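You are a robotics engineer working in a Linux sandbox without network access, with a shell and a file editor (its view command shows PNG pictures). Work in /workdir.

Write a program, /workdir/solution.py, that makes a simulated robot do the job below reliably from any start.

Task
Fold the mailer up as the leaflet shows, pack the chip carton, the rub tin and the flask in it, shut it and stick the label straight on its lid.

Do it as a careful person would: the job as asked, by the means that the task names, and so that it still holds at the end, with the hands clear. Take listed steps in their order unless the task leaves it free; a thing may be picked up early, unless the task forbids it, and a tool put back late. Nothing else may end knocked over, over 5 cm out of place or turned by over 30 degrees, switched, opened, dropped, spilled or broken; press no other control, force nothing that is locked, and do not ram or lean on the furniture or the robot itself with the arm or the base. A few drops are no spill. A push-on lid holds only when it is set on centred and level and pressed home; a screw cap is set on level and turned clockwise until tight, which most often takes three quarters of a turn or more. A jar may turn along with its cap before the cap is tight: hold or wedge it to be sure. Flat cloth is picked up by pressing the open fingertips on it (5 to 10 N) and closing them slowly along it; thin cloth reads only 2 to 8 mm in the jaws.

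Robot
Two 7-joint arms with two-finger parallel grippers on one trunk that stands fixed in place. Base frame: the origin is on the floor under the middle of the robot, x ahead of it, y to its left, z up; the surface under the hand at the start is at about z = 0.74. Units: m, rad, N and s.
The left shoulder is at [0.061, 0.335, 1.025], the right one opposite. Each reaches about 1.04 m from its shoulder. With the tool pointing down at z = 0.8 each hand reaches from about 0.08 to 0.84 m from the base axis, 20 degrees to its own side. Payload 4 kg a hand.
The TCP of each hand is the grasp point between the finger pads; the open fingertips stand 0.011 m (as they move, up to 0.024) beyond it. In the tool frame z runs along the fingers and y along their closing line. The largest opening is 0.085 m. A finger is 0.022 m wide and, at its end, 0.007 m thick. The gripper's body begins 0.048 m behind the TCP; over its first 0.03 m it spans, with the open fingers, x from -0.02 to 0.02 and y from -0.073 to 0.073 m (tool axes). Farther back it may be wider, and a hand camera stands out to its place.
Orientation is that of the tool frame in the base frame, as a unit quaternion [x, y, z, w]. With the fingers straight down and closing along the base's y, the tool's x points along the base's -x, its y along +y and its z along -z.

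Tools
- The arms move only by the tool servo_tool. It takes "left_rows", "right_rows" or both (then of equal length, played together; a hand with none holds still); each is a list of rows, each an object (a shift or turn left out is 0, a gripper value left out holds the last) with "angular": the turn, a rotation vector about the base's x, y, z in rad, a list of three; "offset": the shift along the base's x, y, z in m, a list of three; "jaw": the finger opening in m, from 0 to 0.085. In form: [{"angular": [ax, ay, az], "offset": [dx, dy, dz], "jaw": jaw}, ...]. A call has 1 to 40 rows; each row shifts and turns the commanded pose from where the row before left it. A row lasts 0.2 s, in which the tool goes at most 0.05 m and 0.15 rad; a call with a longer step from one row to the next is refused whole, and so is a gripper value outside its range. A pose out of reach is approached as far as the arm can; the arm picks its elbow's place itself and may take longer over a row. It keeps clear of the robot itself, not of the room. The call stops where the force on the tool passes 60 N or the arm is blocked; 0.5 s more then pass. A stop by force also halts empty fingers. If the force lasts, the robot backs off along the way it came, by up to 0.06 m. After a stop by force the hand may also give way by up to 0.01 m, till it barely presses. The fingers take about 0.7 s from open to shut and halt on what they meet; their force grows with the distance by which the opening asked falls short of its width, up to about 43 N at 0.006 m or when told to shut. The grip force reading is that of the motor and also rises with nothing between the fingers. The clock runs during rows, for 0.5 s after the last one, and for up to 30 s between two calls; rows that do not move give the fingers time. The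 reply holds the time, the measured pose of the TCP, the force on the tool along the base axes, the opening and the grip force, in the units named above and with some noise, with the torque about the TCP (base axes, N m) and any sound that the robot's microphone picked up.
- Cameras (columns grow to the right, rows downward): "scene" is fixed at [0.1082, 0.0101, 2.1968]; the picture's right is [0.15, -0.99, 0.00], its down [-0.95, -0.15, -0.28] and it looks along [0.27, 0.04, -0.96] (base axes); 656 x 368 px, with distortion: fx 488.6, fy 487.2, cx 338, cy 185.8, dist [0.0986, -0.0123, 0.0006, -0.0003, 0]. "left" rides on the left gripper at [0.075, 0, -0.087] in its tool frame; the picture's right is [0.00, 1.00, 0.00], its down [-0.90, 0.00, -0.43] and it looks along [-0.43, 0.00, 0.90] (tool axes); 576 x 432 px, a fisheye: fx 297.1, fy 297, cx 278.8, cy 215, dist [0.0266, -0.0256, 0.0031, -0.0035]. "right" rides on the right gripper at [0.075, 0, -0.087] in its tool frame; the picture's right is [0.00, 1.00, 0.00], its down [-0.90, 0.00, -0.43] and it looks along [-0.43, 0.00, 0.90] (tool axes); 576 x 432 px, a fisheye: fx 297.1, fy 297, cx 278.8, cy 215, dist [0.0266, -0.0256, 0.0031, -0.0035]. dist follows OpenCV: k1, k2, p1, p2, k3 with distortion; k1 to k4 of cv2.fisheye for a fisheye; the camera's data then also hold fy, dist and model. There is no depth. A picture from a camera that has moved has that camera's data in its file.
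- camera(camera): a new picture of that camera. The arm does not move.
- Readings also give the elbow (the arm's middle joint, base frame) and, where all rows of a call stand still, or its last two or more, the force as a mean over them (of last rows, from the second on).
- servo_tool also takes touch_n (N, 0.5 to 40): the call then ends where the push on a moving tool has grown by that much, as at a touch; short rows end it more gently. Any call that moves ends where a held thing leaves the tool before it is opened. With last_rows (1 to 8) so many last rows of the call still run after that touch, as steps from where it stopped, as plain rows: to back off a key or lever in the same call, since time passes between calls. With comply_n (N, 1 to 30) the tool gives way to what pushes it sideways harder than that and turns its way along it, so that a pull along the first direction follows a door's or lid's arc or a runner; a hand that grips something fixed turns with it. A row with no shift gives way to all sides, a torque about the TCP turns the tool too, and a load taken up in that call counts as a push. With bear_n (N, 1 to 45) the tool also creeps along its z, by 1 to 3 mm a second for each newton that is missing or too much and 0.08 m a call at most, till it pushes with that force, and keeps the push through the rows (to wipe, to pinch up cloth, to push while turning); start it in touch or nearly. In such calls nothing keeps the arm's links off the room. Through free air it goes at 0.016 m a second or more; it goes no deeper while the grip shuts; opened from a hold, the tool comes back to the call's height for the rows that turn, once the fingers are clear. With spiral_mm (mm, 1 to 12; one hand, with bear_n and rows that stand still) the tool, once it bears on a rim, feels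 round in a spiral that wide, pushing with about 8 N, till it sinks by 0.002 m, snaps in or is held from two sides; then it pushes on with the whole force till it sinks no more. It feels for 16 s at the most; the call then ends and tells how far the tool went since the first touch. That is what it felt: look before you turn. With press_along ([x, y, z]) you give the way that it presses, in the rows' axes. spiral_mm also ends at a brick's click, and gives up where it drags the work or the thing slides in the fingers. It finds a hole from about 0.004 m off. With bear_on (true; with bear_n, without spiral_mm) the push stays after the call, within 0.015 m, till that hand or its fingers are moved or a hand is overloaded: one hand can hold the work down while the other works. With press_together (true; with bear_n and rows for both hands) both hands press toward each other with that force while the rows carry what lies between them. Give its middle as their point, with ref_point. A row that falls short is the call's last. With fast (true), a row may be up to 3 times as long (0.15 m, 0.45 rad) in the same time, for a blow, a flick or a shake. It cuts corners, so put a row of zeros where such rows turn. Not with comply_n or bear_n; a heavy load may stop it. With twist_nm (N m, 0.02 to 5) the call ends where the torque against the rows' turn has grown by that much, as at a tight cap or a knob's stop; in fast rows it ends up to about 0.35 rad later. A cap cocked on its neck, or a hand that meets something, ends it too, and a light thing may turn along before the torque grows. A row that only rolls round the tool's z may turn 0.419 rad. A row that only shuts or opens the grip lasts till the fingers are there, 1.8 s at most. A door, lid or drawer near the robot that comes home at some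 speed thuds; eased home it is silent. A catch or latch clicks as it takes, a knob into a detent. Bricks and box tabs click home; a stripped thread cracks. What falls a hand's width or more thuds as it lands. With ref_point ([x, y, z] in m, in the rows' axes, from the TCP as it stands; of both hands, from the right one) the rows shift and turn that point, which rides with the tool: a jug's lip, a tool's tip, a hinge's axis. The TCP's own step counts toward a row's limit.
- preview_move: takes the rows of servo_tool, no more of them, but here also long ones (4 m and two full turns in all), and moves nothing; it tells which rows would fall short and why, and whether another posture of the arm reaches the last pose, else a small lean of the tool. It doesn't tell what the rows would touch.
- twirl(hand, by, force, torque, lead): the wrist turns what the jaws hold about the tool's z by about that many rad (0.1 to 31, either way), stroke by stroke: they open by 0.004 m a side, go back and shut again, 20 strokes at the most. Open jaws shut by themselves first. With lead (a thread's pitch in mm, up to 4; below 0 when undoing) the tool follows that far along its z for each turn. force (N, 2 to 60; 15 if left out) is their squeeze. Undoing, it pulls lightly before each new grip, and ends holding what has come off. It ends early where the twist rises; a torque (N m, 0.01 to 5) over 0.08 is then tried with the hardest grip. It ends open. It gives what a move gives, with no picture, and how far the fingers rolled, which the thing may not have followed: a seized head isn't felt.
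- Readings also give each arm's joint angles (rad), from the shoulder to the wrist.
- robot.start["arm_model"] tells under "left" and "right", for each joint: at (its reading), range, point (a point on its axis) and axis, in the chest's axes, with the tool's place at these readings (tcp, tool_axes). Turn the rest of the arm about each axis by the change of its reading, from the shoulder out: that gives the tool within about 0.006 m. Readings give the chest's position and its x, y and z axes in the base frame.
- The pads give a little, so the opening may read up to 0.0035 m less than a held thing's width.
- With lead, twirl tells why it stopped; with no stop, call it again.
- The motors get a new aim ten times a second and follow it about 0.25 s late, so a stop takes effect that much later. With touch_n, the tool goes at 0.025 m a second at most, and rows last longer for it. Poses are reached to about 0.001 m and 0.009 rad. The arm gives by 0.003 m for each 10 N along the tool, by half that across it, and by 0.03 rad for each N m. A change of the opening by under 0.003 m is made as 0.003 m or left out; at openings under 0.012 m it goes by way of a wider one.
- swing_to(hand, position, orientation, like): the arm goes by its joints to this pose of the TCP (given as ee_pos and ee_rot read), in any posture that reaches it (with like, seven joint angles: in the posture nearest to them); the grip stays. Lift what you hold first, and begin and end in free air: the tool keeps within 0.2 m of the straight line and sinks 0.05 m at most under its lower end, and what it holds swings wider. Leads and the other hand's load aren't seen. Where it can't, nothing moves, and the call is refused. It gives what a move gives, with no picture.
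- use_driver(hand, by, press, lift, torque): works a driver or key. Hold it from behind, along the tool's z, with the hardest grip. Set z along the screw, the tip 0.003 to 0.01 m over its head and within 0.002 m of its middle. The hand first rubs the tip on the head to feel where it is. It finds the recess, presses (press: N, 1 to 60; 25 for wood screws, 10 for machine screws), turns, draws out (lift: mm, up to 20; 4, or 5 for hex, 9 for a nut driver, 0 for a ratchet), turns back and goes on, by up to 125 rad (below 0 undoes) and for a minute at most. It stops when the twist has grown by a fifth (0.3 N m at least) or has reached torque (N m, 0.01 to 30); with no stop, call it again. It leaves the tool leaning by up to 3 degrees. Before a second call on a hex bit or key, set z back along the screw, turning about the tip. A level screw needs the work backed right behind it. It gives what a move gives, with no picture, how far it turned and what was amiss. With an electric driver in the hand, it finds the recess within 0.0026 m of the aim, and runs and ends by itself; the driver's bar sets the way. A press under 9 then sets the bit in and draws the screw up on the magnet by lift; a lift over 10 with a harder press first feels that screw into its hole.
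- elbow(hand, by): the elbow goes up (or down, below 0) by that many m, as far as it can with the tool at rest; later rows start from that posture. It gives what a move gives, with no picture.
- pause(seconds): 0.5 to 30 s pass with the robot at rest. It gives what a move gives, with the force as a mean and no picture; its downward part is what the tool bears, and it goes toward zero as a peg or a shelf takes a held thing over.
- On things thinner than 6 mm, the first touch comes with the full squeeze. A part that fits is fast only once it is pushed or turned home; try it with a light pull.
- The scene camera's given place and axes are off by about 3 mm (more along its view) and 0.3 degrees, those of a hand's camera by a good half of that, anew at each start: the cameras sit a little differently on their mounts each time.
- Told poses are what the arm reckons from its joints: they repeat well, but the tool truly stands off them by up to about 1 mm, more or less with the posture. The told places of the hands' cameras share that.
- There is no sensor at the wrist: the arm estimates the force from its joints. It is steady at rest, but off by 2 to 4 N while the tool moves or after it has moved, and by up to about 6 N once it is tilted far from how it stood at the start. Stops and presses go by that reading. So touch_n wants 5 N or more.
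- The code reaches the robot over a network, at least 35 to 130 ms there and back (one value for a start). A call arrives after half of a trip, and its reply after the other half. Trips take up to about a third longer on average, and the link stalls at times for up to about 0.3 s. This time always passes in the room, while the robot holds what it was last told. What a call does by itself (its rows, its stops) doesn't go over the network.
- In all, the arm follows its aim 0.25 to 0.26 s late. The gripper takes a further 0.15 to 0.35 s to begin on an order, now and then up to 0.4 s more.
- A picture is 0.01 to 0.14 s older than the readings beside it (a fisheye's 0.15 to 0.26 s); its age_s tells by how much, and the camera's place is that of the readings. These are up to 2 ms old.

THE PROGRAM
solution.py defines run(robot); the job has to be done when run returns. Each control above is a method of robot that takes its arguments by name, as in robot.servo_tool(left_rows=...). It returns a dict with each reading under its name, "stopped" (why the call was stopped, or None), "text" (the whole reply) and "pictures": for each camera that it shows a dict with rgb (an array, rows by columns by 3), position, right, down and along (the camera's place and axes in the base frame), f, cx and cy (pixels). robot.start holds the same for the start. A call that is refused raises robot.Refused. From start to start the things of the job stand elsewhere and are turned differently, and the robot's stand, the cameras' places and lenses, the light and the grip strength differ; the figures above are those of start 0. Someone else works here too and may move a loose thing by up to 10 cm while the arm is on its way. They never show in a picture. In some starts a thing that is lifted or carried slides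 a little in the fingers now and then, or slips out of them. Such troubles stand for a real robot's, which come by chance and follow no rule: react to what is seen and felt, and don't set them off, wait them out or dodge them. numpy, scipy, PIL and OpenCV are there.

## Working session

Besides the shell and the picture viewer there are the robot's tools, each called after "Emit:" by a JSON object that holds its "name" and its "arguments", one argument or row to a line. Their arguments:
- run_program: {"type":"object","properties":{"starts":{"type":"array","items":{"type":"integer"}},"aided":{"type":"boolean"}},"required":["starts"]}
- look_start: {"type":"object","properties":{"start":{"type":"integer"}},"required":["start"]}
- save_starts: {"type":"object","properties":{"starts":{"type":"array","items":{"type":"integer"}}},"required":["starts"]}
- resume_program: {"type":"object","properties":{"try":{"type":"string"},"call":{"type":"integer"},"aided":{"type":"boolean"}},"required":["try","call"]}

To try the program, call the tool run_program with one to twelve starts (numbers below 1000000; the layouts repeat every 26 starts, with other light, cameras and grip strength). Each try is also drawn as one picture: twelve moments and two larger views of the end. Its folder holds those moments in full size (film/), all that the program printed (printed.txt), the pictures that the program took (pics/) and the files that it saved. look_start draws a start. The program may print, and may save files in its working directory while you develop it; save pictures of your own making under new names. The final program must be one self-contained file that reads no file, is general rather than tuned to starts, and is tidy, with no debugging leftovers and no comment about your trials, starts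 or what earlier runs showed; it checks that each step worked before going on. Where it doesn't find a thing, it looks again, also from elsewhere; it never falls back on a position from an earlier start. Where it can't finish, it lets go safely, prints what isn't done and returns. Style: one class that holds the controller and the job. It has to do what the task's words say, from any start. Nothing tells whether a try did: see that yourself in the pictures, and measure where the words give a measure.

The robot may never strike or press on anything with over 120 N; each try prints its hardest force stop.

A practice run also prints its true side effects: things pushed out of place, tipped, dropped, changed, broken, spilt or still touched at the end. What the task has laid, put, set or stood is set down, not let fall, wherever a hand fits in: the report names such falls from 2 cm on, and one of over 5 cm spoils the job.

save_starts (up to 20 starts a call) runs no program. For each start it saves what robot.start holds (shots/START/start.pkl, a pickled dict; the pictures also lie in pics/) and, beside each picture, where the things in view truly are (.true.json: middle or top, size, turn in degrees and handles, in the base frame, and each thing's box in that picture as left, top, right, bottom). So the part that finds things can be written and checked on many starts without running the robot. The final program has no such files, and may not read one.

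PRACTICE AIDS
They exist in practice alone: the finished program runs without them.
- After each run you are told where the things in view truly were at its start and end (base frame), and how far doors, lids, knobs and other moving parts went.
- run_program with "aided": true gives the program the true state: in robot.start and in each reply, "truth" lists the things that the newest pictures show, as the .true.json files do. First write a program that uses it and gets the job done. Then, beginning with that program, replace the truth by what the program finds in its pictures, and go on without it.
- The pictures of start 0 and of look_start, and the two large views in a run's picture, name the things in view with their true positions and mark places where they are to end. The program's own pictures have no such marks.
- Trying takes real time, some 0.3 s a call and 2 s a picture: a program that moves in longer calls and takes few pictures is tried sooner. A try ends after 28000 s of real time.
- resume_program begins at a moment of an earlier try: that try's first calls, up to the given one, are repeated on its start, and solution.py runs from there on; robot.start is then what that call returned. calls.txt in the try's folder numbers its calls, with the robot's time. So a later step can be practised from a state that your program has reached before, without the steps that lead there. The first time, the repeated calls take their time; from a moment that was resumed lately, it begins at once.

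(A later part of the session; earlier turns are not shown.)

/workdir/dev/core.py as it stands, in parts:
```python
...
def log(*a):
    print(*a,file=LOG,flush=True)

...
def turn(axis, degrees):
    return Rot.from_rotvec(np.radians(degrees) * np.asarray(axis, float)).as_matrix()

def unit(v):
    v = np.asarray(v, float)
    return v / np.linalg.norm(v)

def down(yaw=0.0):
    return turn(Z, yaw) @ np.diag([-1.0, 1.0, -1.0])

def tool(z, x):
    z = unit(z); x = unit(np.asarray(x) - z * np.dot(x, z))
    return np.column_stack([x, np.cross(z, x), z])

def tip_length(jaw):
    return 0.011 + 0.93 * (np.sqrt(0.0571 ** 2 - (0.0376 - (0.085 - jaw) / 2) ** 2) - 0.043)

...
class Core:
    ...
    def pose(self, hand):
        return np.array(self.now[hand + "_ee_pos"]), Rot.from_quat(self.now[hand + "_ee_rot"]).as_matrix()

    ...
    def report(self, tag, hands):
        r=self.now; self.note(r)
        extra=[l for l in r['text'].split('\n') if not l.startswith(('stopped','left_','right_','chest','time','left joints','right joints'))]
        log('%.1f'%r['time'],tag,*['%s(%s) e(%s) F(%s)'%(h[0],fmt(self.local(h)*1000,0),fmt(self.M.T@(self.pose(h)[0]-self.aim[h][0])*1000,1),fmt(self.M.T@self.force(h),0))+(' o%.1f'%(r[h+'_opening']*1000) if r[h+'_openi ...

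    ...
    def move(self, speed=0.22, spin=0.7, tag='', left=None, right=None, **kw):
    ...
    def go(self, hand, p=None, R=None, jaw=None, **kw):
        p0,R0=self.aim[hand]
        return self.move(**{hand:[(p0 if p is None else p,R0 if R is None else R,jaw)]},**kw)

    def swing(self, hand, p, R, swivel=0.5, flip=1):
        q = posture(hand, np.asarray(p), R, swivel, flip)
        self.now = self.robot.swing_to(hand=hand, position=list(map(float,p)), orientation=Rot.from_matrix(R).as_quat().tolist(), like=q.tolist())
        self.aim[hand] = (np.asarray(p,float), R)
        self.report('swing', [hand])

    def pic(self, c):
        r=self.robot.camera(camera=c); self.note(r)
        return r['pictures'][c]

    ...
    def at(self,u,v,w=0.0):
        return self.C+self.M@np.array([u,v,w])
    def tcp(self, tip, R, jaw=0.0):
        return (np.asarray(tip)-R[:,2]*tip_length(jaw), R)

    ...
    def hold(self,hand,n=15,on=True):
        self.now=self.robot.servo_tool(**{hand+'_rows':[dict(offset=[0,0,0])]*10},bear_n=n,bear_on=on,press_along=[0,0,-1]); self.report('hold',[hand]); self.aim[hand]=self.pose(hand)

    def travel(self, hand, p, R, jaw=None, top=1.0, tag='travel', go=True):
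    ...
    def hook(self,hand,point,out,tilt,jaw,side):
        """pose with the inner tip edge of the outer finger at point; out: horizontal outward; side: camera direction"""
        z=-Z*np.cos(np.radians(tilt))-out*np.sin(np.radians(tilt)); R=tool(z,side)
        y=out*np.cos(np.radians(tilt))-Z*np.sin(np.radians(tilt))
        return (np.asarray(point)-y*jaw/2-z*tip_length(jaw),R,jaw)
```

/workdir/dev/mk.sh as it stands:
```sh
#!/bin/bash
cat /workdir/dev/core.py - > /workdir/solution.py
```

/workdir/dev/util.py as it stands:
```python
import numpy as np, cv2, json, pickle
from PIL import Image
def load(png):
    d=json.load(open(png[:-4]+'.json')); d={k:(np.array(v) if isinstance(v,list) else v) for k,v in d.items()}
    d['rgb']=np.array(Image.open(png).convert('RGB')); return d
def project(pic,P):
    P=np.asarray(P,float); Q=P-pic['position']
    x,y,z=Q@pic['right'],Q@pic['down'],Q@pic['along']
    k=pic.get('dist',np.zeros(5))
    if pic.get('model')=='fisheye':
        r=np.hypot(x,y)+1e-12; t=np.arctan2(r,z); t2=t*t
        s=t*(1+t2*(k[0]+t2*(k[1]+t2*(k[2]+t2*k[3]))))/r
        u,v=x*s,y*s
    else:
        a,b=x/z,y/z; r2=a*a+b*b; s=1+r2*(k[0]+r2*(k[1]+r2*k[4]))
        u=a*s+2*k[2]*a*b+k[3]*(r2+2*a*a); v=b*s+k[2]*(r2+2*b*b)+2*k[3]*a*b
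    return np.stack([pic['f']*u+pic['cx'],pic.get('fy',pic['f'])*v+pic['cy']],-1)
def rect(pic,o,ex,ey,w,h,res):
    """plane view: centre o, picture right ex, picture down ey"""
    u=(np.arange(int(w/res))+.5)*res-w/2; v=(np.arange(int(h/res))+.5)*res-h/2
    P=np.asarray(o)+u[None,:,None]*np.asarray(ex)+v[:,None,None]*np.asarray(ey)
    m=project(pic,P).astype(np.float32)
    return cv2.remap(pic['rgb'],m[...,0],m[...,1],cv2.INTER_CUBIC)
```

```bash
cd /workdir; cat $(ls -d runs/* | tail -1)/log.txt; ls $(ls -d runs/* | tail -1)
```

```text
2.9 travel j7 1.14 r(0,-20,12) e(0.2,-0.3,0.4) F(-1,0,1) o85.1  | 
    q [1.389, 0.815, 0.48, 2.044, 1.042, 0.113, 1.093] sw-18
5.5 hold r(0,-20,8) e(0.2,0.2,-4.7) F(2,-4,29) o85.7  | 
16.6 travel j7 -2.44 l(-118,216,8) e(-1.3,-0.2,-2.1) F(1,1,0) o30.0  | 
    q [0.223, 1.086, 0.005, 0.965, -0.117, 1.234, -2.152] sw1
18.0 touch l(-118,216,4) e(-1.3,0.6,5.6) F(-1,2,0) o30.0 TOUCH | 
z0 0.0015732180097308701
19.0 press l(-116,211,6) e(-2.8,5.4,1.3) F(-3,11,-1) o31.5  | 
19.9 arc3 l(-116,211,14) e(-2.9,5.1,1.8) F(-2,9,-2) o31.5  | bw=2 llw=2 l=2
20.7 arc6 l(-116,210,21) e(-2.7,5.1,0.9) F(-2,9,-1) o31.5  | bw=3 llw=2 l=4
21.6 arc10 l(-116,208,32) e(-2.7,5.0,1.6) F(-3,9,-1) o31.5  | bw=5 llw=4 l=6
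22.8 arc20 l(-115,201,57) e(-2.2,4.5,1.2) F(-1,10,-1) o31.2  | bw=11 llw=6 l=11
24.0 arc30 l(-115,189,81) e(-1.9,3.6,1.4) F(-1,8,-1) o31.2  | bw=14 llw=8 l=20
26.3 arc45 l(-114,159,111) e(-0.3,-0.1,0.7) F(1,1,-2) o30.0  | l=8
27.7 arc60 l(-114,126,137) e(0.3,-1.0,-0.2) F(0,1,-2) o30.0  | l=8
29.1 arc75 l(-115,87,154) e(0.1,-1.1,0.5) F(1,1,-2) o30.0  | l=8
30.5 arc90 l(-115,44,159) e(-0.3,-1.0,-0.1) F(-0,3,-1) o30.0  | l=8
31.9 arc100 l(-114,16,157) e(0.6,-0.5,0.4) F(-1,3,-2) o30.0  | l=8
33.1 arc110 l(-114,-13,149) e(0.9,-0.7,0.3) F(0,3,-0) o30.0  | l=8
34.7 back l(-115,44,159) e(0.4,-0.8,0.3) F(-1,-1,-2) o30.0  | l=8
35.9 up l(-114,44,210) e(0.9,-0.9,0.5) F(0,0,-4) o30.0  | l=8
35.9 end l(-114,44,210) e(0.9,-0.9,0.5) F(0,0,-4) o30.0  | l=8
calls.txt
film
film.png
log.txt
pics
printed.txt
q.txt
solution.py
```

View /workdir/runs/013_start17/film.png

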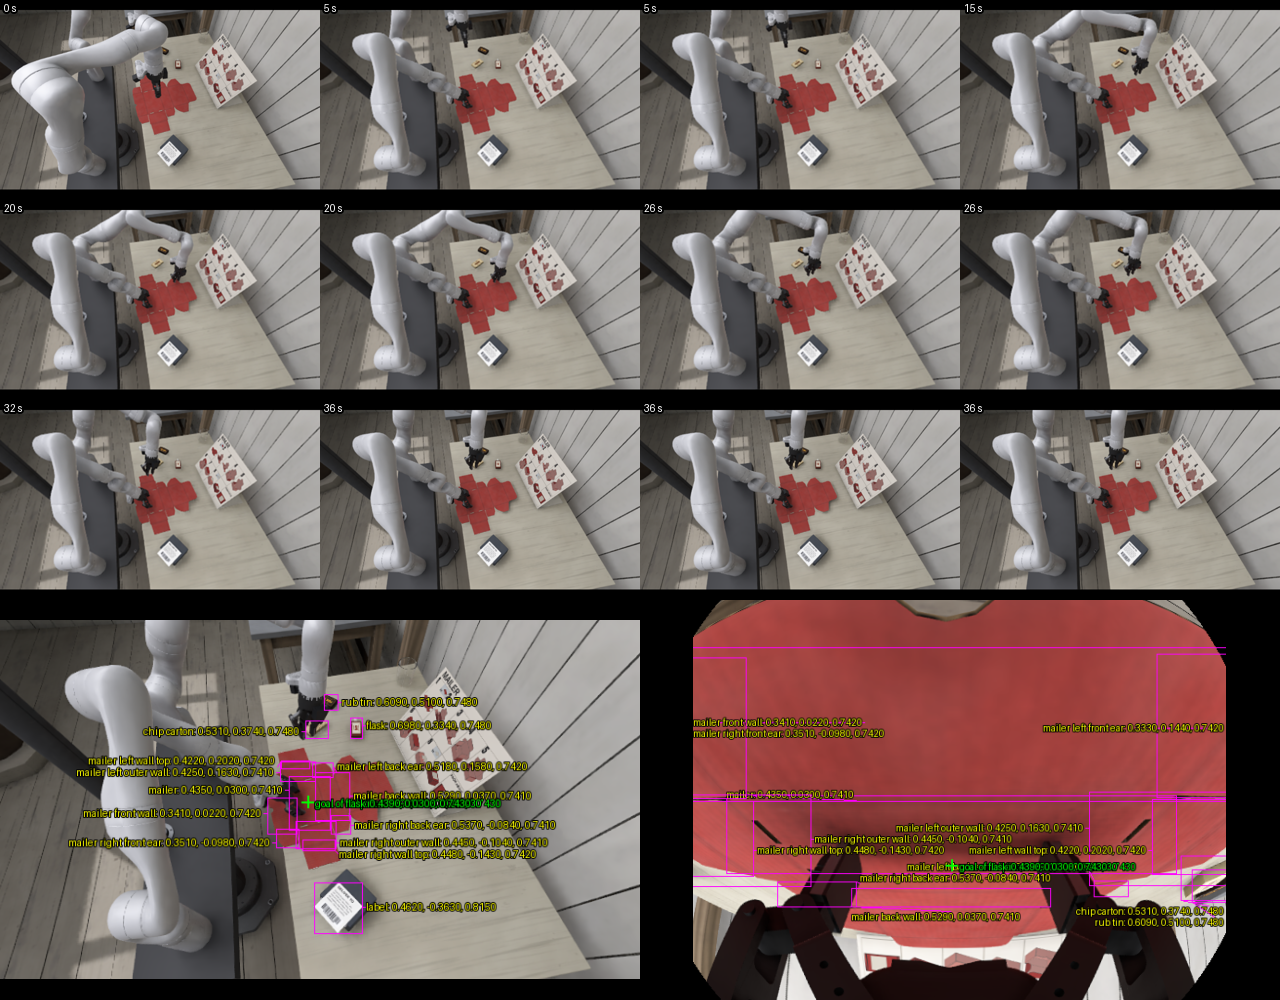

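```bash
cd /workdir; ls runs/013_start17/pics runs/013_start17/film
```

```text
runs/013_start17/film:
00_0s.png
01_5s.png
02_5s.png
03_15s.png
04_20s.png
05_20s.png
06_26s.png
07_26s.png
08_32s.png
09_36s.png
10_36s.png
11_36s.png

runs/013_start17/pics:
000_left.json
000_left.png
000_right.json
000_right.png
000_scene.json
000_scene.png
009_left.json
009_left.png
016_left.json
016_left.png
022_left.json
022_left.png
028_scene.json
028_scene.png
```

```bash
cd /workdir; cat >> dev/core.py <<'E'
    def lean(self,d,deg): return -Z*np.cos(np.radians(deg))-d*np.sin(np.radians(deg))
    def prise(self,h,hinge,out,r,side,to=40,press=0.005,jaw=0.03,tilt=5):
        """friction lift of a flat flap; hinge at table level"""
        def P(th,pr,dz=0.0):
            t=np.radians(th); return self.hook(h,hinge+(r-pr)*(out*np.cos(t)+Z*np.sin(t))+Z*dz,out,tilt,jaw,side)
        self.travel(h,*P(0,-0.005,0.008),top=0.86)
        self.go(h,self.aim[h][0]-0.012*Z,speed=0.02,touch_n=6,tag='touch')
        z0=self.aim[h][0][2]-P(0,0)[0][2]+0.0002; log('z0',z0)
        self.move(**{h:[P(0,-0.004,z0),P(0,press,z0)]},speed=0.03,tag='press')
        self.move(**{h:[P(th,press,z0) for th in np.arange(4,to+1,4)]},speed=0.04,tag='prise')
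        self.move(**{h:[P(to,-0.012,z0)]},speed=0.1,tag='off')
    def sweep(self,h,hinge,out,r,side,t0,t1,tilt=20,jaw=0.03,depth=0.018,tag='sweep',start=True):
        """push a flap with the pad of the outer finger"""
        ph=np.radians(tilt); upf=Z*np.cos(ph)+out*np.sin(ph)
        def P(th):
            t=np.radians(th); e=out*np.cos(t)+Z*np.sin(t); n=out*np.sin(t)-Z*np.cos(t)
            d=min(depth,max(0.0,(r*np.sin(t)-0.004)*0.7))
            c=hinge+0.0015*Z+0.0015*n+r*e
            return self.hook(h,c-d*(upf if th+tilt<90 else e),out,tilt,jaw,side)
        path=[P(th) for th in np.linspace(t0,t1,int(abs(t1-t0)/6)+2)]
        if start:
            a=path[0]; path=[(a[0]+out*0.008+Z*0.02,)+a[1:],(a[0]+out*0.008,)+a[1:]]+path
        self.move(**{h:path},speed=0.06,tag=tag)
E
dev/mk.sh <<'E'
def run(robot):
    c=Core(robot)
    U,V=c.U,c.V
    R=tool(c.lean(unit(-V+0.5*U),30),-V)
    R=turn(U,28)@tool(-Z,-V)
    c.travel('right',*c.tcp(c.at(0.035,0.0,0.012),R,0.085),0.085,top=0.9)
    c.hold('right',30)
    h='left'; hinge=c.at(-0.095,0.092,0)
    c.prise(h,hinge,-U,0.054,-V)
    c.pic('left'); c.report('',[h])
    c.sweep(h,hinge,-U,0.054,-V,12,60,tilt=15)
    c.sweep(h,hinge,-U,0.054,-V,60,107,tilt=15,start=False)
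    c.sweep(h,hinge,-U,0.054,-V,107,80,tilt=15,start=False)
    c.pic('left'); c.report('',[h])
    def G(th,ln,jaw):
        t=np.radians(th); s,n=0.04,0.04
        p=c.at(-0.0958,0.059+s*np.cos(t)-n*np.sin(t),0.0015+s*np.sin(t)+n*np.cos(t))
        return (p,turn(U,ln)@tool(-Z,-V),jaw)
    c.move(left=[G(0,-25,0.03)],speed=0.1,tag='fork')
    c.go(h,jaw=0.0,tag='pinch')
    for a in (20,40,60):
        c.move(left=[G(t,t-25,None) for t in np.arange(a-15,a+1,5)],speed=0.06,tag='stroke%d'%a)
    c.go(h,jaw=0.02,tag='open')
    c.pic('left'); c.report('',[h])
    c.move(left=[G(45,-20,0.02)],speed=0.1,tag='fork')
    c.go(h,jaw=0.0,tag='pinch')
    for a in (65,85,105):
        c.move(left=[G(t,t-65,None) for t in np.arange(a-15,a+1,5)],speed=0.06,tag='stroke%d'%a)
    c.pic('scene')
    c.move(left=[G(t,t-65,None) for t in (100,95,90)],speed=0.06,tag='back')
    c.go(h,jaw=0.02,tag='open')
    c.go(h,c.aim[h][0]-c.aim[h][1][:,2]*0.06,tag='up')
    c.pic('left'); c.pic('scene'); c.report('end',['left'])
E
```

```text
(no output)
```

Emit:
{"name": "run_program", "arguments": {
  "starts": [17],
  "aided": true
}}

```text
start 17: the program ran to its end; ended at 46 s after 30 calls; force stops 0; side effects: wm box is still touched; picture: runs/014_start17/film.png
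truly, at the start (base frame, m): mailer middle [0.435, 0.029, 0.741], turned -86.0 degrees; chip carton middle [0.531, 0.374, 0.748], turned 33.0 degrees; mailer inside top [0.439, 0.03, 0.743], turned -86.0 degrees; rub tin middle [0.609, 0.51, 0.748], turned 135.0 degrees; flask middle [0.698, 0.334, 0.748], turned 78.0 degrees; label middle [0.462, -0.363, 0.815], turned -58.0 degrees; mailer left inner wall middle [0.419, 0.24, 0.741], turned to 0.0 degrees (shut 90.0, open 0.0); mailer left wall top middle [0.421, 0.202, 0.741], turned to 0.0 degrees (shut 90.0, open 0.0); mailer left outer wall middle [0.424, 0.163, 0.741], turned to -0.0 degrees (shut 90.0, open 0.0); mailer left back ear middle [0.518, 0.158, 0.741], turned to 0.0 degrees (shut 90.0, open 0.0); mailer right outer wall middle [0.445, -0.104, 0.741], turned to -0.0 degrees (shut 90.0, open 0.0); mailer right wall top middle [0.448, -0.143, 0.741], turned to 0.0 degrees (shut 90.0, open 0.0); mailer right inner wall middle [0.451, -0.181, 0.741], turned to 0.0 degrees (shut 90.0, open 0.0); mailer right back ear middle [0.537, -0.085, 0.741], turned to 0.0 degrees (shut 90.0, open 0.0); mailer left front ear middle [0.333, 0.143, 0.741], turned to -0.0 degrees (shut 90.0, open 0.0); mailer right front ear middle [0.351, -0.099, 0.741], turned to -0.0 degrees (shut 90.0, open 0.0)
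truly, at the end (base frame, m): mailer middle [0.436, 0.029, 0.741], turned -86.0 degrees; chip carton middle [0.531, 0.374, 0.748], turned 33.0 degrees; mailer inside top [0.44, 0.03, 0.743], turned -86.0 degrees; rub tin middle [0.609, 0.51, 0.748], turned 135.0 degrees; flask middle [0.698, 0.334, 0.748], turned 78.0 degrees; label middle [0.462, -0.363, 0.815], turned -58.0 degrees; mailer front wall middle [0.342, 0.023, 0.742], turned to 0.0 degrees (shut 90.0, open 0.0); mailer right outer wall middle [0.445, -0.104, 0.741], turned to 0.0 degrees (shut 90.0, open 0.0); mailer left outer wall middle [0.426, 0.163, 0.742], turned to 0.0 degrees (shut 90.0, open 0.0); mailer back wall middle [0.527, 0.036, 0.756], turned to 23.8 degrees (shut 90.0, open 0.0); mailer left back ear middle [0.509, 0.146, 0.775], turned to 53.6 degrees (shut 90.0, open 0.0); mailer left wall top middle [0.423, 0.202, 0.742], turned to -0.0 degrees (shut 90.0, open 0.0); mailer right front ear middle [0.351, -0.098, 0.742], turned to 0.0 degrees (shut 90.0, open 0.0); mailer right back ear middle [0.534, -0.085, 0.755], turned to 0.0 degrees (shut 90.0, open 0.0); mailer left front ear middle [0.334, 0.144, 0.742], turned to 0.0 degrees (shut 90.0, open 0.0); mailer right wall top middle [0.448, -0.143, 0.742], turned to -0.0 degrees (shut 90.0, open 0.0)
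truly, parts that move: mailer left inner wall turns from 90 (shut) to 0 (open) degrees: 0 at the start, 0 to 0 on the way, -0 at the end; mailer left wall top turns from 90 (shut) to 0 (open) degrees: 0 at the start, 0 to 0 on the way, -0 at the end; mailer left outer wall turns from 90 (shut) to 0 (open) degrees: -0 at the start, -0 to -0 on the way, 0 at the end; mailer left back ear turns from 90 (shut) to 0 (open) degrees: 0 at the start, 0 to 106.8 on the way, 53.6 at the end; mailer right outer wall turns from 90 (shut) to 0 (open) degrees: -0 at the start, -0 to -0 on the way, 0 at the end; mailer right wall top turns from 90 (shut) to 0 (open) degrees: 0 at the start, 0 to 0 on the way, -0 at the end; mailer right inner wall turns from 90 (shut) to 0 (open) degrees: 0 at the start, 0 to 0 on the way, -0 at the end; mailer right back ear turns from 90 (shut) to 0 (open) degrees: 0 at the start, 0 to 0 on the way, 0 at the end
```

```bash
cd /workdir; cat $(ls -d runs/* | tail -1)/log.txt
```

```text
2.8 travel j7 1.24 r(36,0,12) e(0.6,0.2,-0.1) F(-1,-0,0) o85.1  | 
    q [1.279, 0.794, 0.483, 2.079, 1.19, 0.047, 1.047] sw-18
5.4 hold r(35,-0,7) e(-0.1,-0.1,-5.1) F(1,-5,30) o85.7  | 
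8.4 travel j7 2.29 l(-138,92,10) e(0.8,-0.1,0.4) F(1,-0,1) o30.0  | 
    q [-0.316, 1.059, -1.049, 1.733, 1.033, 0.958, 1.96] sw50
9.8 touch l(-139,91,2) e(0.2,-0.9,4.9) F(1,1,1) o30.0 TOUCH | 
z0 0.0011055657684935437
11.0 press l(-136,93,2) e(-6.3,0.8,-0.1) F(-8,-0,1) o31.2  | 
13.7 prise l(-123,93,36) e(-5.5,1.3,1.7) F(-8,0,3) o31.2  | lbe=38
14.5 off l(-131,92,44) e(-0.1,-0.4,-0.5) F(1,1,-1) o30.0  | lbe=13
14.5  l(-131,92,44) e(-0.1,-0.4,-0.5) F(1,1,-1) o30.0  | lbe=13
18.0 sweep l(-104,92,34) e(-0.1,0.0,-0.5) F(-3,2,-1) o30.0  | lbe=61
20.4 sweep l(-72,93,40) e(-0.7,0.8,0.2) F(-4,1,0) o30.4  | lbe=107
22.2 sweep l(-88,93,40) e(0.2,0.9,-0.3) F(0,0,-0) o30.0  | lbe=82
22.2  l(-88,93,40) e(0.2,0.9,-0.3) F(0,0,-0) o30.0  | lbe=82
23.8 fork l(-96,90,21) e(-0.4,0.9,0.3) F(0,1,-1) o30.0  | lbe=75
25.0 pinch l(-96,89,20) e(-0.6,0.4,0.5) F(-1,0,-1) o3.2  | lbe=90
26.4 stroke20 l(-96,82,28) e(-0.7,1.3,-0.7) F(-2,4,-3) o2.9  | bw=18 lbe=90
27.8 stroke40 l(-97,73,34) e(-0.8,2.4,-1.0) F(-1,7,-2) o2.9  | bw=37 lbe=90
29.3 stroke60 l(-97,60,37) e(-1.0,2.2,0.2) F(0,7,1) o2.9  | bw=56 lbe=90
31.4 open l(-97,60,37) e(-1.2,1.6,0.4) F(1,2,1) o19.9  | bw=19 lbe=80
31.4  l(-97,60,37) e(-1.2,1.6,0.4) F(1,2,1) o19.9  | bw=19 lbe=80
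34.6 fork l(-96,51,34) e(-0.1,0.5,-1.3) F(-0,0,-2) o19.9  | bw=18 lbe=81
35.8 pinch l(-96,51,35) e(-0.6,0.3,-1.0) F(-2,-2,-2) o3.2  | bw=18 lbe=90
37.2 stroke65 l(-97,41,30) e(-0.9,1.1,-0.9) F(-2,2,-1) o2.9  | bw=37 lbe=90
38.8 stroke85 l(-97,33,22) e(-0.7,1.7,-0.4) F(-2,4,3) o2.9  | bw=58 lbe=90
40.5 stroke105 l(-97,31,17) e(-1.6,6.6,6.7) F(-6,13,17) o3.6  | bw=68 lbe=89
41.9 back l(-96,34,22) e(-0.5,4.4,1.7) F(-3,5,5) o2.9  | bw=58 lbe=90
44.7 open l(-96,34,22) e(-0.5,5.0,2.6) F(-1,1,0) o19.9  | bw=24 lbe=54
45.7 up l(-96,4,74) e(0.1,0.7,0.2) F(1,2,-0) o19.9  | bw=24 lbe=54
45.7 end l(-96,4,74) e(0.1,0.7,0.2) F(1,2,-0) o19.9  | bw=24 lbe=54
```

```bash
cd /workdir; dev/mk.sh <<'E'
def run(robot):
    c=Core(robot)
    c.travel('right',[0.45,-0.08,0.90],down(0),0.0,top=0.9)
    R=tool([0,-0.9,0.43],Z)
    c.swing('left',[0.45,0.13,0.97],R,0.9)
    c.pic('left')
    c.go('right',R=down(90)); c.pic('left')
    c.go('right',jaw=0.04); c.pic('left')
    c.go('right',jaw=0.085); c.pic('left')
    log(c.pose('right'))
E
```

```text
(no output)
```

Emit:
{"name": "run_program", "arguments": {
  "starts": [17],
  "aided": true
}}

```text
start 17: the program crashed; ended at 3 s after 2 calls; force stops 0; side effects: none; picture: runs/015_start17/film.png
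truly, at the start (base frame, m): mailer middle [0.435, 0.029, 0.741], turned -86.0 degrees; chip carton middle [0.531, 0.374, 0.748], turned 33.0 degrees; mailer inside top [0.439, 0.03, 0.743], turned -86.0 degrees; rub tin middle [0.609, 0.51, 0.748], turned 135.0 degrees; flask middle [0.698, 0.334, 0.748], turned 78.0 degrees; label middle [0.462, -0.363, 0.815], turned -58.0 degrees; mailer left inner wall middle [0.419, 0.24, 0.741], turned to 0.0 degrees (shut 90.0, open 0.0); mailer left wall top middle [0.421, 0.202, 0.741], turned to 0.0 degrees (shut 90.0, open 0.0); mailer left outer wall middle [0.424, 0.163, 0.741], turned to -0.0 degrees (shut 90.0, open 0.0); mailer left back ear middle [0.518, 0.158, 0.741], turned to 0.0 degrees (shut 90.0, open 0.0); mailer right outer wall middle [0.445, -0.104, 0.741], turned to -0.0 degrees (shut 90.0, open 0.0); mailer right wall top middle [0.448, -0.143, 0.741], turned to 0.0 degrees (shut 90.0, open 0.0); mailer right inner wall middle [0.451, -0.181, 0.741], turned to 0.0 degrees (shut 90.0, open 0.0); mailer right back ear middle [0.537, -0.085, 0.741], turned to 0.0 degrees (shut 90.0, open 0.0); mailer left front ear middle [0.333, 0.143, 0.741], turned to -0.0 degrees (shut 90.0, open 0.0); mailer right front ear middle [0.351, -0.099, 0.741], turned to -0.0 degrees (shut 90.0, open 0.0)
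truly, at the end (base frame, m): mailer middle [0.435, 0.029, 0.741], turned -86.0 degrees; chip carton middle [0.531, 0.374, 0.748], turned 33.0 degrees; mailer inside top [0.439, 0.03, 0.743], turned -86.0 degrees; rub tin middle [0.609, 0.51, 0.748], turned 135.0 degrees; flask middle [0.698, 0.334, 0.748], turned 78.0 degrees; label middle [0.462, -0.363, 0.815], turned -58.0 degrees; mailer right outer wall middle [0.445, -0.104, 0.741], turned to -0.0 degrees (shut 90.0, open 0.0); mailer right wall top middle [0.448, -0.143, 0.741], turned to 0.0 degrees (shut 90.0, open 0.0); mailer right back ear middle [0.537, -0.085, 0.741], turned to 0.0 degrees (shut 90.0, open 0.0); mailer right front ear middle [0.351, -0.099, 0.741], turned to -0.0 degrees (shut 90.0, open 0.0); mailer right inner wall middle [0.451, -0.181, 0.741], turned to 0.0 degrees (shut 90.0, open 0.0); mailer back wall middle [0.529, 0.037, 0.741], turned to -0.0 degrees (shut 90.0, open 0.0); mailer front wall middle [0.341, 0.022, 0.741], turned to -0.0 degrees (shut 90.0, open 0.0); mailer right lid wing middle [0.63, -0.07, 0.741], turned to 0.0 degrees (shut 90.0, open 0.0); mailer lid middle [0.622, 0.044, 0.741], turned to -0.0 degrees (shut 90.0, open 0.0); mailer left outer wall middle [0.424, 0.163, 0.741], turned to -0.0 degrees (shut 90.0, open 0.0)
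truly, parts that move: mailer left inner wall turns from 90 (shut) to 0 (open) degrees: 0 at the start, 0 to 0 on the way, 0 at the end; mailer left wall top turns from 90 (shut) to 0 (open) degrees: 0 at the start, 0 to 0 on the way, 0 at the end; mailer left outer wall turns from 90 (shut) to 0 (open) degrees: -0 at the start, -0 to -0 on the way, -0 at the end; mailer left back ear turns from 90 (shut) to 0 (open) degrees: 0 at the start, 0 to 0 on the way, 0 at the end; mailer right outer wall turns from 90 (shut) to 0 (open) degrees: -0 at the start, -0 to -0 on the way, -0 at the end; mailer right wall top turns from 90 (shut) to 0 (open) degrees: 0 at the start, 0 to 0 on the way, 0 at the end; mailer right inner wall turns from 90 (shut) to 0 (open) degrees: 0 at the start, 0 to 0 on the way, 0 at the end; mailer right back ear turns from 90 (shut) to 0 (open) degrees: 0 at the start, 0 to 0 on the way, 0 at the end
Traceback (most recent call last):
  File "solution.py", line 214, in run
    c.swing('left',[0.45,0.13,0.97],R,0.9)
    ~~~~~~~^^^^^^^^^^^^^^^^^^^^^^^^^^^^^^^
  File "solution.py", line 123, in swing
    self.now = self.robot.swing_to(hand=hand, position=list(map(float,p)), orientation=Rot.from_matrix(R).as_quat().tolist(), like=q.tolist())
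               ~~~~~~~~~~~~~~~~~~~^^^^^^^^^^^^^^^^^^^^^^^^^^^^^^^^^^^^^^^^^^^^^^^^^^^^^^^^^^^^^^^^^^^^^^^^^^^^^^^^^^^^^^^^^^^^^^^^^^^^^^^^^^^^
Refused: it found no way there; nothing moved
```

```bash
cd /workdir; d=$(ls -d runs/* | tail -1); cat $d/log.txt; ls $d/pics; python3 -c "
import sys,glob; sys.path.insert(0,'dev')
from util import *
fs=sorted(glob.glob('$d/pics/*_left.png'))[1:]
ims=[]
for f in fs:
    p=load(f); im=rect(p,[0.45,-0.08,0.99],[-1,0,0],[0,0,-1],0.22,0.28,0.0006).copy()
    for k in range(-5,6):
        x=int((0.11+k*0.02)/0.0006); cv2.line(im,(x,0),(x,im.shape[0]),(0,255,0) if k==0 else (0,120,255),1)
    for k in range(-2,12):
        y=int((0.14+0.09-k*0.02)/0.0006); cv2.line(im,(0,y),(im.shape[1],y),(0,255,0) if k==0 else (0,120,255),1)
    ims.append(im)
Image.fromarray(np.hstack(ims)).save('pics/grip.png')
"
```

```text
3.0 travel j7 2.05 r(110,7,136) e(-0.1,-0.4,0.4) F(-1,-1,-1)  | 
    q [0.295, 0.555, -0.414, 1.662, 0.258, 0.981, 2.34] sw14
000_left.json
000_left.png
000_right.json
000_right.png
000_scene.json
000_scene.pngTraceback (most recent call last):
  File "<string>", line 13, in <module>
    Image.fromarray(np.hstack(ims)).save('pics/grip.png')
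                    ~~~~~~~~~^^^^^
    return _nx.concatenate(arrs, 1, dtype=dtype, casting=casting)
           ~~~~~~~~~~~~~~~^^^^^^^^^^^^^^^^^^^^^^^^^^^^^^^^^^^^^^^
ValueError: need at least one array to concatenate
```

View /workdir/pics/grip.png

```text
The path /workdir/pics/grip.png does not exist. Please provide a valid path.
```

```bash
cd /workdir; dev/mk.sh <<'E'
def run(robot):
    c=Core(robot)
    c.travel('right',[0.45,-0.08,0.90],down(0),0.0,top=0.9)
    R=tool(c.lean(Y,62),Y)
    c.travel('left',[0.45,0.13,1.0],R)
    c.pic('left')
    c.go('right',R=down(90)); c.pic('left')
    c.go('right',jaw=0.04); c.pic('left')
    c.go('right',jaw=0.085); c.pic('left')
    log(c.pose('right'))
E
```

```text
(no output)
```

Emit:
{"name": "run_program", "arguments": {
  "starts": [17]
}}

```text
start 17: the program crashed; ended at 0 s after 0 calls; force stops 0; side effects: none; picture: runs/016_start17/film.png
truly, at the start (base frame, m): mailer middle [0.435, 0.029, 0.741], turned -86.0 degrees; chip carton middle [0.531, 0.374, 0.748], turned 33.0 degrees; mailer inside top [0.439, 0.03, 0.743], turned -86.0 degrees; rub tin middle [0.609, 0.51, 0.748], turned 135.0 degrees; flask middle [0.698, 0.334, 0.748], turned 78.0 degrees; label middle [0.462, -0.363, 0.815], turned -58.0 degrees; mailer left inner wall middle [0.419, 0.24, 0.741], turned to 0.0 degrees (shut 90.0, open 0.0); mailer left wall top middle [0.421, 0.202, 0.741], turned to 0.0 degrees (shut 90.0, open 0.0); mailer left outer wall middle [0.424, 0.163, 0.741], turned to -0.0 degrees (shut 90.0, open 0.0); mailer left back ear middle [0.518, 0.158, 0.741], turned to 0.0 degrees (shut 90.0, open 0.0); mailer right outer wall middle [0.445, -0.104, 0.741], turned to -0.0 degrees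 (shut 90.0, open 0.0); mailer right wall top middle [0.448, -0.143, 0.741], turned to 0.0 degrees (shut 90.0, open 0.0); mailer right inner wall middle [0.451, -0.181, 0.741], turned to 0.0 degrees (shut 90.0, open 0.0); mailer right back ear middle [0.537, -0.085, 0.741], turned to 0.0 degrees (shut 90.0, open 0.0); mailer left front ear middle [0.333, 0.143, 0.741], turned to -0.0 degrees (shut 90.0, open 0.0); mailer right front ear middle [0.351, -0.099, 0.741], turned to -0.0 degrees (shut 90.0, open 0.0)
truly, at the end (base frame, m): mailer middle [0.435, 0.029, 0.741], turned -86.0 degrees; chip carton middle [0.531, 0.374, 0.748], turned 33.0 degrees; mailer inside top [0.439, 0.03, 0.743], turned -86.0 degrees; rub tin middle [0.609, 0.51, 0.748], turned 135.0 degrees; flask middle [0.698, 0.334, 0.748], turned 78.0 degrees; label middle [0.462, -0.363, 0.815], turned -58.0 degrees; mailer left inner wall middle [0.419, 0.24, 0.741], turned to 0.0 degrees (shut 90.0, open 0.0); mailer left wall top middle [0.421, 0.202, 0.741], turned to 0.0 degrees (shut 90.0, open 0.0); mailer left outer wall middle [0.424, 0.163, 0.741], turned to -0.0 degrees (shut 90.0, open 0.0); mailer left back ear middle [0.518, 0.158, 0.741], turned to 0.0 degrees (shut 90.0, open 0.0); mailer right outer wall middle [0.445, -0.104, 0.741], turned to -0.0 degrees (shut 90.0, open 0.0); mailer right wall top middle [0.448, -0.143, 0.741], turned to 0.0 degrees (shut 90.0, open 0.0); mailer right inner wall middle [0.451, -0.181, 0.741], turned to 0.0 degrees (shut 90.0, open 0.0); mailer right back ear middle [0.537, -0.085, 0.741], turned to 0.0 degrees (shut 90.0, open 0.0); mailer left front ear middle [0.333, 0.143, 0.741], turned to -0.0 degrees (shut 90.0, open 0.0); mailer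 right front ear middle [0.351, -0.099, 0.741], turned to -0.0 degrees (shut 90.0, open 0.0)
truly, parts that move: mailer left inner wall turns from 90 (shut) to 0 (open) degrees: 0 at the start, 0 to 0 on the way, 0 at the end; mailer left wall top turns from 90 (shut) to 0 (open) degrees: 0 at the start, 0 to 0 on the way, 0 at the end; mailer left outer wall turns from 90 (shut) to 0 (open) degrees: -0 at the start, -0 to -0 on the way, -0 at the end; mailer left back ear turns from 90 (shut) to 0 (open) degrees: 0 at the start, 0 to 0 on the way, 0 at the end; mailer right outer wall turns from 90 (shut) to 0 (open) degrees: -0 at the start, -0 to -0 on the way, -0 at the end; mailer right wall top turns from 90 (shut) to 0 (open) degrees: 0 at the start, 0 to 0 on the way, 0 at the end; mailer right inner wall turns from 90 (shut) to 0 (open) degrees: 0 at the start, 0 to 0 on the way, 0 at the end; mailer right back ear turns from 90 (shut) to 0 (open) degrees: 0 at the start, 0 to 0 on the way, 0 at the end
Traceback (most recent call last):
  File "solution.py", line 211, in run
    c=Core(robot)
  File "solution.py", line 60, in __init__
    self.frame()
    ~~~~~~~~~~^^
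  File "solution.py", line 171, in frame
    m=self.T['mailer']; self.C=np.array(m['centre']); self.C[2]=0.74
      ~~~~~~^^^^^^^^^^
KeyError: 'mailer'
```

```bash
cd /workdir; d=$(ls -d runs/* | tail -1); cat $d/log.txt; ls $d/pics
```

```text
000_left.json
000_left.png
000_right.json
000_right.png
000_scene.json
000_scene.png
```

Emit:
{"name": "run_program", "arguments": {
  "starts": [17],
  "aided": true
}}

```text
start 17: the program ran to its end; ended at 22 s after 10 calls; force stops 0; side effects: none; picture: runs/017_start17/film.png
truly, at the start (base frame, m): mailer middle [0.435, 0.029, 0.741], turned -86.0 degrees; chip carton middle [0.531, 0.374, 0.748], turned 33.0 degrees; mailer inside top [0.439, 0.03, 0.743], turned -86.0 degrees; rub tin middle [0.609, 0.51, 0.748], turned 135.0 degrees; flask middle [0.698, 0.334, 0.748], turned 78.0 degrees; label middle [0.462, -0.363, 0.815], turned -58.0 degrees; mailer left inner wall middle [0.419, 0.24, 0.741], turned to 0.0 degrees (shut 90.0, open 0.0); mailer left wall top middle [0.421, 0.202, 0.741], turned to 0.0 degrees (shut 90.0, open 0.0); mailer left outer wall middle [0.424, 0.163, 0.741], turned to -0.0 degrees (shut 90.0, open 0.0); mailer left back ear middle [0.518, 0.158, 0.741], turned to 0.0 degrees (shut 90.0, open 0.0); mailer right outer wall middle [0.445, -0.104, 0.741], turned to -0.0 degrees (shut 90.0, open 0.0); mailer right wall top middle [0.448, -0.143, 0.741], turned to 0.0 degrees (shut 90.0, open 0.0); mailer right inner wall middle [0.451, -0.181, 0.741], turned to 0.0 degrees (shut 90.0, open 0.0); mailer right back ear middle [0.537, -0.085, 0.741], turned to 0.0 degrees (shut 90.0, open 0.0); mailer left front ear middle [0.333, 0.143, 0.741], turned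 to -0.0 degrees (shut 90.0, open 0.0); mailer right front ear middle [0.351, -0.099, 0.741], turned to -0.0 degrees (shut 90.0, open 0.0)
truly, at the end (base frame, m): mailer middle [0.435, 0.029, 0.741], turned -86.0 degrees; mailer inside top [0.439, 0.03, 0.743], turned -86.0 degrees; rub tin middle [0.609, 0.51, 0.748], turned 135.0 degrees; flask middle [0.698, 0.334, 0.748], turned 78.0 degrees; label middle [0.462, -0.363, 0.815], turned -58.0 degrees; mailer right outer wall middle [0.445, -0.104, 0.741], turned to -0.0 degrees (shut 90.0, open 0.0); mailer right wall top middle [0.448, -0.143, 0.741], turned to 0.0 degrees (shut 90.0, open 0.0); mailer right back ear middle [0.537, -0.085, 0.741], turned to 0.0 degrees (shut 90.0, open 0.0); mailer right front ear middle [0.351, -0.099, 0.741], turned to -0.0 degrees (shut 90.0, open 0.0); mailer right inner wall middle [0.451, -0.181, 0.741], turned to 0.0 degrees (shut 90.0, open 0.0); mailer back wall middle [0.529, 0.037, 0.741], turned to -0.0 degrees (shut 90.0, open 0.0); mailer front wall middle [0.341, 0.022, 0.741], turned to -0.0 degrees (shut 90.0, open 0.0); mailer right lid wing middle [0.63, -0.07, 0.741], turned to 0.0 degrees (shut 90.0, open 0.0); mailer left outer wall middle [0.424, 0.163, 0.741], turned to -0.0 degrees (shut 90.0, open 0.0); mailer lid middle [0.622, 0.044, 0.741], turned to -0.0 degrees (shut 90.0, open 0.0); mailer left back ear middle [0.518, 0.158, 0.741], turned to 0.0 degrees (shut 90.0, open 0.0)
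truly, parts that move: mailer left inner wall turns from 90 (shut) to 0 (open) degrees: 0 at the start, 0 to 0 on the way, 0 at the end; mailer left wall top turns from 90 (shut) to 0 (open) degrees: 0 at the start, 0 to 0 on the way, 0 at the end; mailer left outer wall turns from 90 (shut) to 0 (open) degrees: -0 at the start, -0 to -0 on the way, -0 at the end; mailer left back ear turns from 90 (shut) to 0 (open) degrees: 0 at the start, 0 to 0 on the way, 0 at the end; mailer right outer wall turns from 90 (shut) to 0 (open) degrees: -0 at the start, -0 to -0 on the way, -0 at the end; mailer right wall top turns from 90 (shut) to 0 (open) degrees: 0 at the start, 0 to 0 on the way, 0 at the end; mailer right inner wall turns from 90 (shut) to 0 (open) degrees: 0 at the start, 0 to 0 on the way, 0 at the end; mailer right back ear turns from 90 (shut) to 0 (open) degrees: 0 at the start, 0 to 0 on the way, 0 at the end
```

```bash
cd /workdir; d=$(ls -d runs/* | tail -1); cat $d/log.txt; ls $d/pics; python3 -c "
import sys,glob; sys.path.insert(0,'dev')
from util import *
fs=sorted(glob.glob('$d/pics/*_left.png'))[1:]
ims=[]
for f in fs:
    p=load(f); im=rect(p,[0.45,-0.08,0.99],[-1,0,0],[0,0,-1],0.24,0.28,0.0006).copy()
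    for k in range(-5,6):
        x=int((0.12+k*0.02)/0.0006); cv2.line(im,(x,0),(x,im.shape[0]),(0,255,0) if k==0 else (0,120,255),1)
    for k in range(-2,12):
        y=int((0.14+0.09-k*0.02)/0.0006); cv2.line(im,(0,y),(im.shape[1],y),(0,255,0) if k==0 else (0,120,255),1)
    ims.append(im)
Image.fromarray(np.hstack(ims)).save('pics/grip.png')
"
```

```text
3.0 travel j7 2.05 r(110,7,136) e(0.2,-0.5,0.4) F(-1,-1,-1)  | 
    q [0.295, 0.555, -0.414, 1.662, 0.258, 0.979, 2.342] sw14
14.8 travel j7 -1.02 l(-89,20,256) e(0.8,-1.3,1.2) F(-2,3,4) o85.1  | 
    q [-0.637, 0.602, -0.644, 1.96, -0.908, 1.014, -0.867] sw21
18.3  r(110,7,136) e(0.1,-0.0,0.4) F(-1,0,0)  | 
19.8  r(110,8,138) e(-0.1,0.3,0.3) F(0,0,0) o40.1  | 
21.3  r(110,8,149) e(-0.1,0.2,0.2) F(0,0,0) o84.7  | 
(array([ 0.4502, -0.0799,  0.9002]), array([[-0.0014, -1.    , -0.0014],
       [-1.    ,  0.0014, -0.0014],
       [ 0.0014,  0.0014, -1.    ]]))
000_left.json
000_left.png
000_right.json
000_right.png
000_scene.json
000_scene.png
005_left.json
005_left.png
008_left.json
008_left.png
010_left.json
010_left.png
012_left.json
012_left.png
```

View /workdir/pics/grip.png

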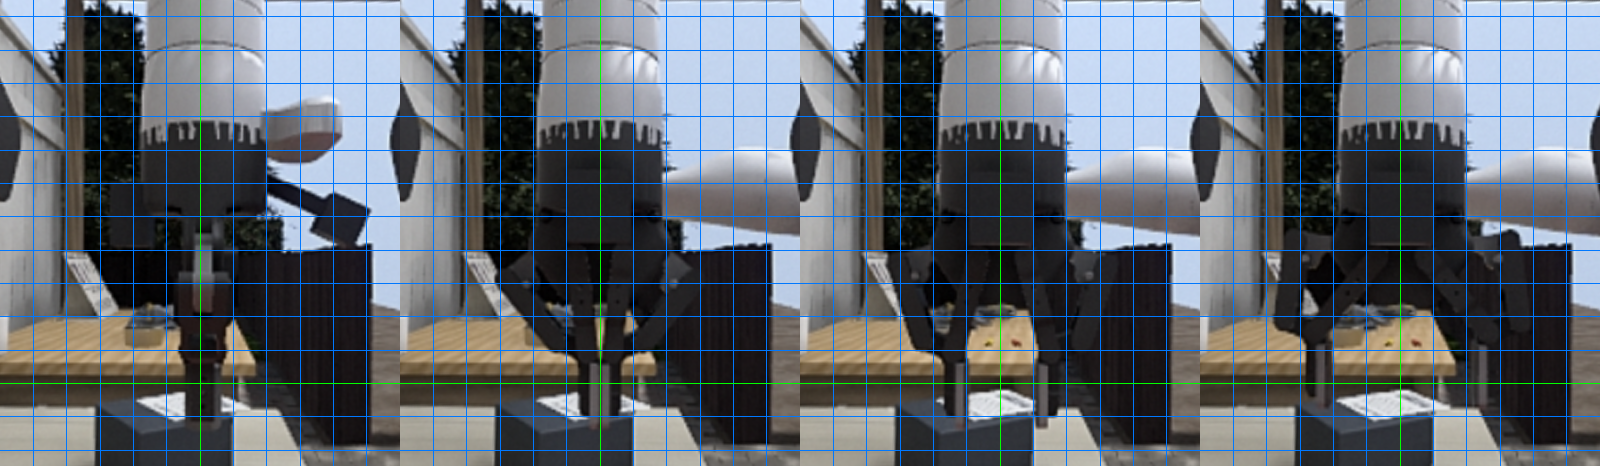

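```bash
cd /workdir; d=$(ls -d runs/* | tail -1); python3 -c "
from PIL import Image; import numpy as np
Image.fromarray(np.hstack([np.array(Image.open('$d/pics/%s_left.png'%k).convert('RGB')) for k in ('005','008')])).save('pics/grip2.png')"
```

```text
(no output)
```

View /workdir/pics/grip2.png

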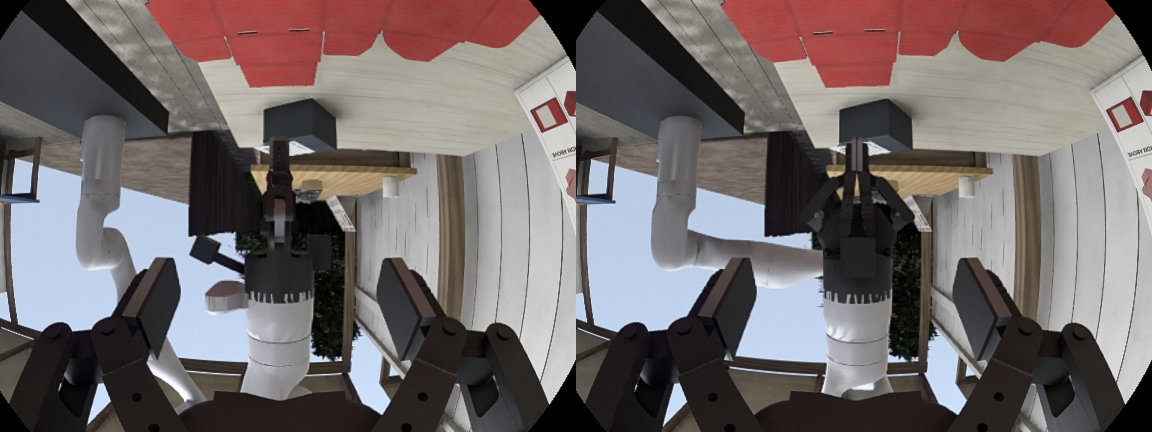

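```bash
cd /workdir; python3 - <<'E'
s=open('dev/core.py').read()
s=s.replace("""        self.move(**{h:[P(to,-0.012,z0)]},speed=0.1,tag='off')""","""        self.move(**{h:[P(th,press,z0) for th in np.arange(to,to-25,-4)]+[P(to-24,-0.012,z0)]},speed=0.06,tag='off')""")
s+='''
    def grab(self,h,hinge,out,r,R,t0,t1,depth=0.028,jaw=0.03,top=0.0):
        """slide the lower finger under a raised flap, lift the flap into line with the fingers, shut"""
        e=lambda th: out*np.cos(np.radians(th))+Z*np.sin(np.radians(th))
        m=lambda th: e(th+90)
        def P(th,d,j=jaw):
            tip=hinge+0.0015*Z+r*e(th)-0.0015*m(th)-d*e(t1)
            return (tip+m(t1)*j/2-R[:,2]*tip_length(j),R,j)
        a=P(t0,0.003)
        self.travel(h,a[0]+out*0.012+Z*0.03,R,jaw,top=top)
        path=[(a[0]+out*0.012,R),a]+[P(t0+(t1-t0)*t,0.003+(depth-0.003)*t) for t in np.linspace(0,1,7)[1:]]
        self.move(**{h:path},speed=0.06,tag='grab')
        p=P(t1,depth,0.003)[0]
        self.move(**{h:[(p,R,0.0)]},speed=0.03,tag='pinch')
'''
open('dev/core.py','w').write(s)
E
dev/mk.sh <<'E'
def run(robot):
    c=Core(robot)
    U,V=c.U,c.V
    R=turn(V,12)@turn(U,32)@tool(-Z,-V)
    c.travel('right',*c.tcp(c.at(0.01,-0.005,0.012),R,0.085),0.085,top=0.9)
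    c.hold('right',30)
    h='left'; hinge=c.at(-0.095,0.092,0)
    c.prise(h,hinge,-U,0.054,V,to=56)
    g=np.radians(28)
    def ear(th,ep): return turn(U,th)@turn(V,ep)
    R0=tool(U*np.cos(g)-V*np.sin(g),V)
    c.grab(h,c.at(-0.095,0.088,0),-U,0.054,ear(0,60)@R0,20,60)
    H=c.at(-0.095,0.059,0.0015); rel=ear(0,60).T@(c.aim[h][0]-H)
    def G(th,ep): return (H+ear(th,ep)@rel,ear(th,ep)@R0)
    def ep(th): return np.interp(th,[0,20,85,200],[60,60,0,0])
    for a in (30,60,90,105,120):
        c.move(left=[G(t,ep(t)) for t in np.arange(a-(25 if a<=90 else 10),a+1,5)],speed=0.06,spin=0.4,tag='stroke%d'%a)
    c.pic('scene')
    c.move(left=[G(t,0) for t in (115,110,105,100,95,92)],speed=0.06,spin=0.4,tag='back')
    c.go(h,jaw=0.03,tag='open')
    c.go(h,c.aim[h][0]-c.aim[h][1][:,2]*0.05,tag='up')
    c.pic('left'); c.pic('scene'); c.report('end',['left'])
E
```

```text
(no output)
```

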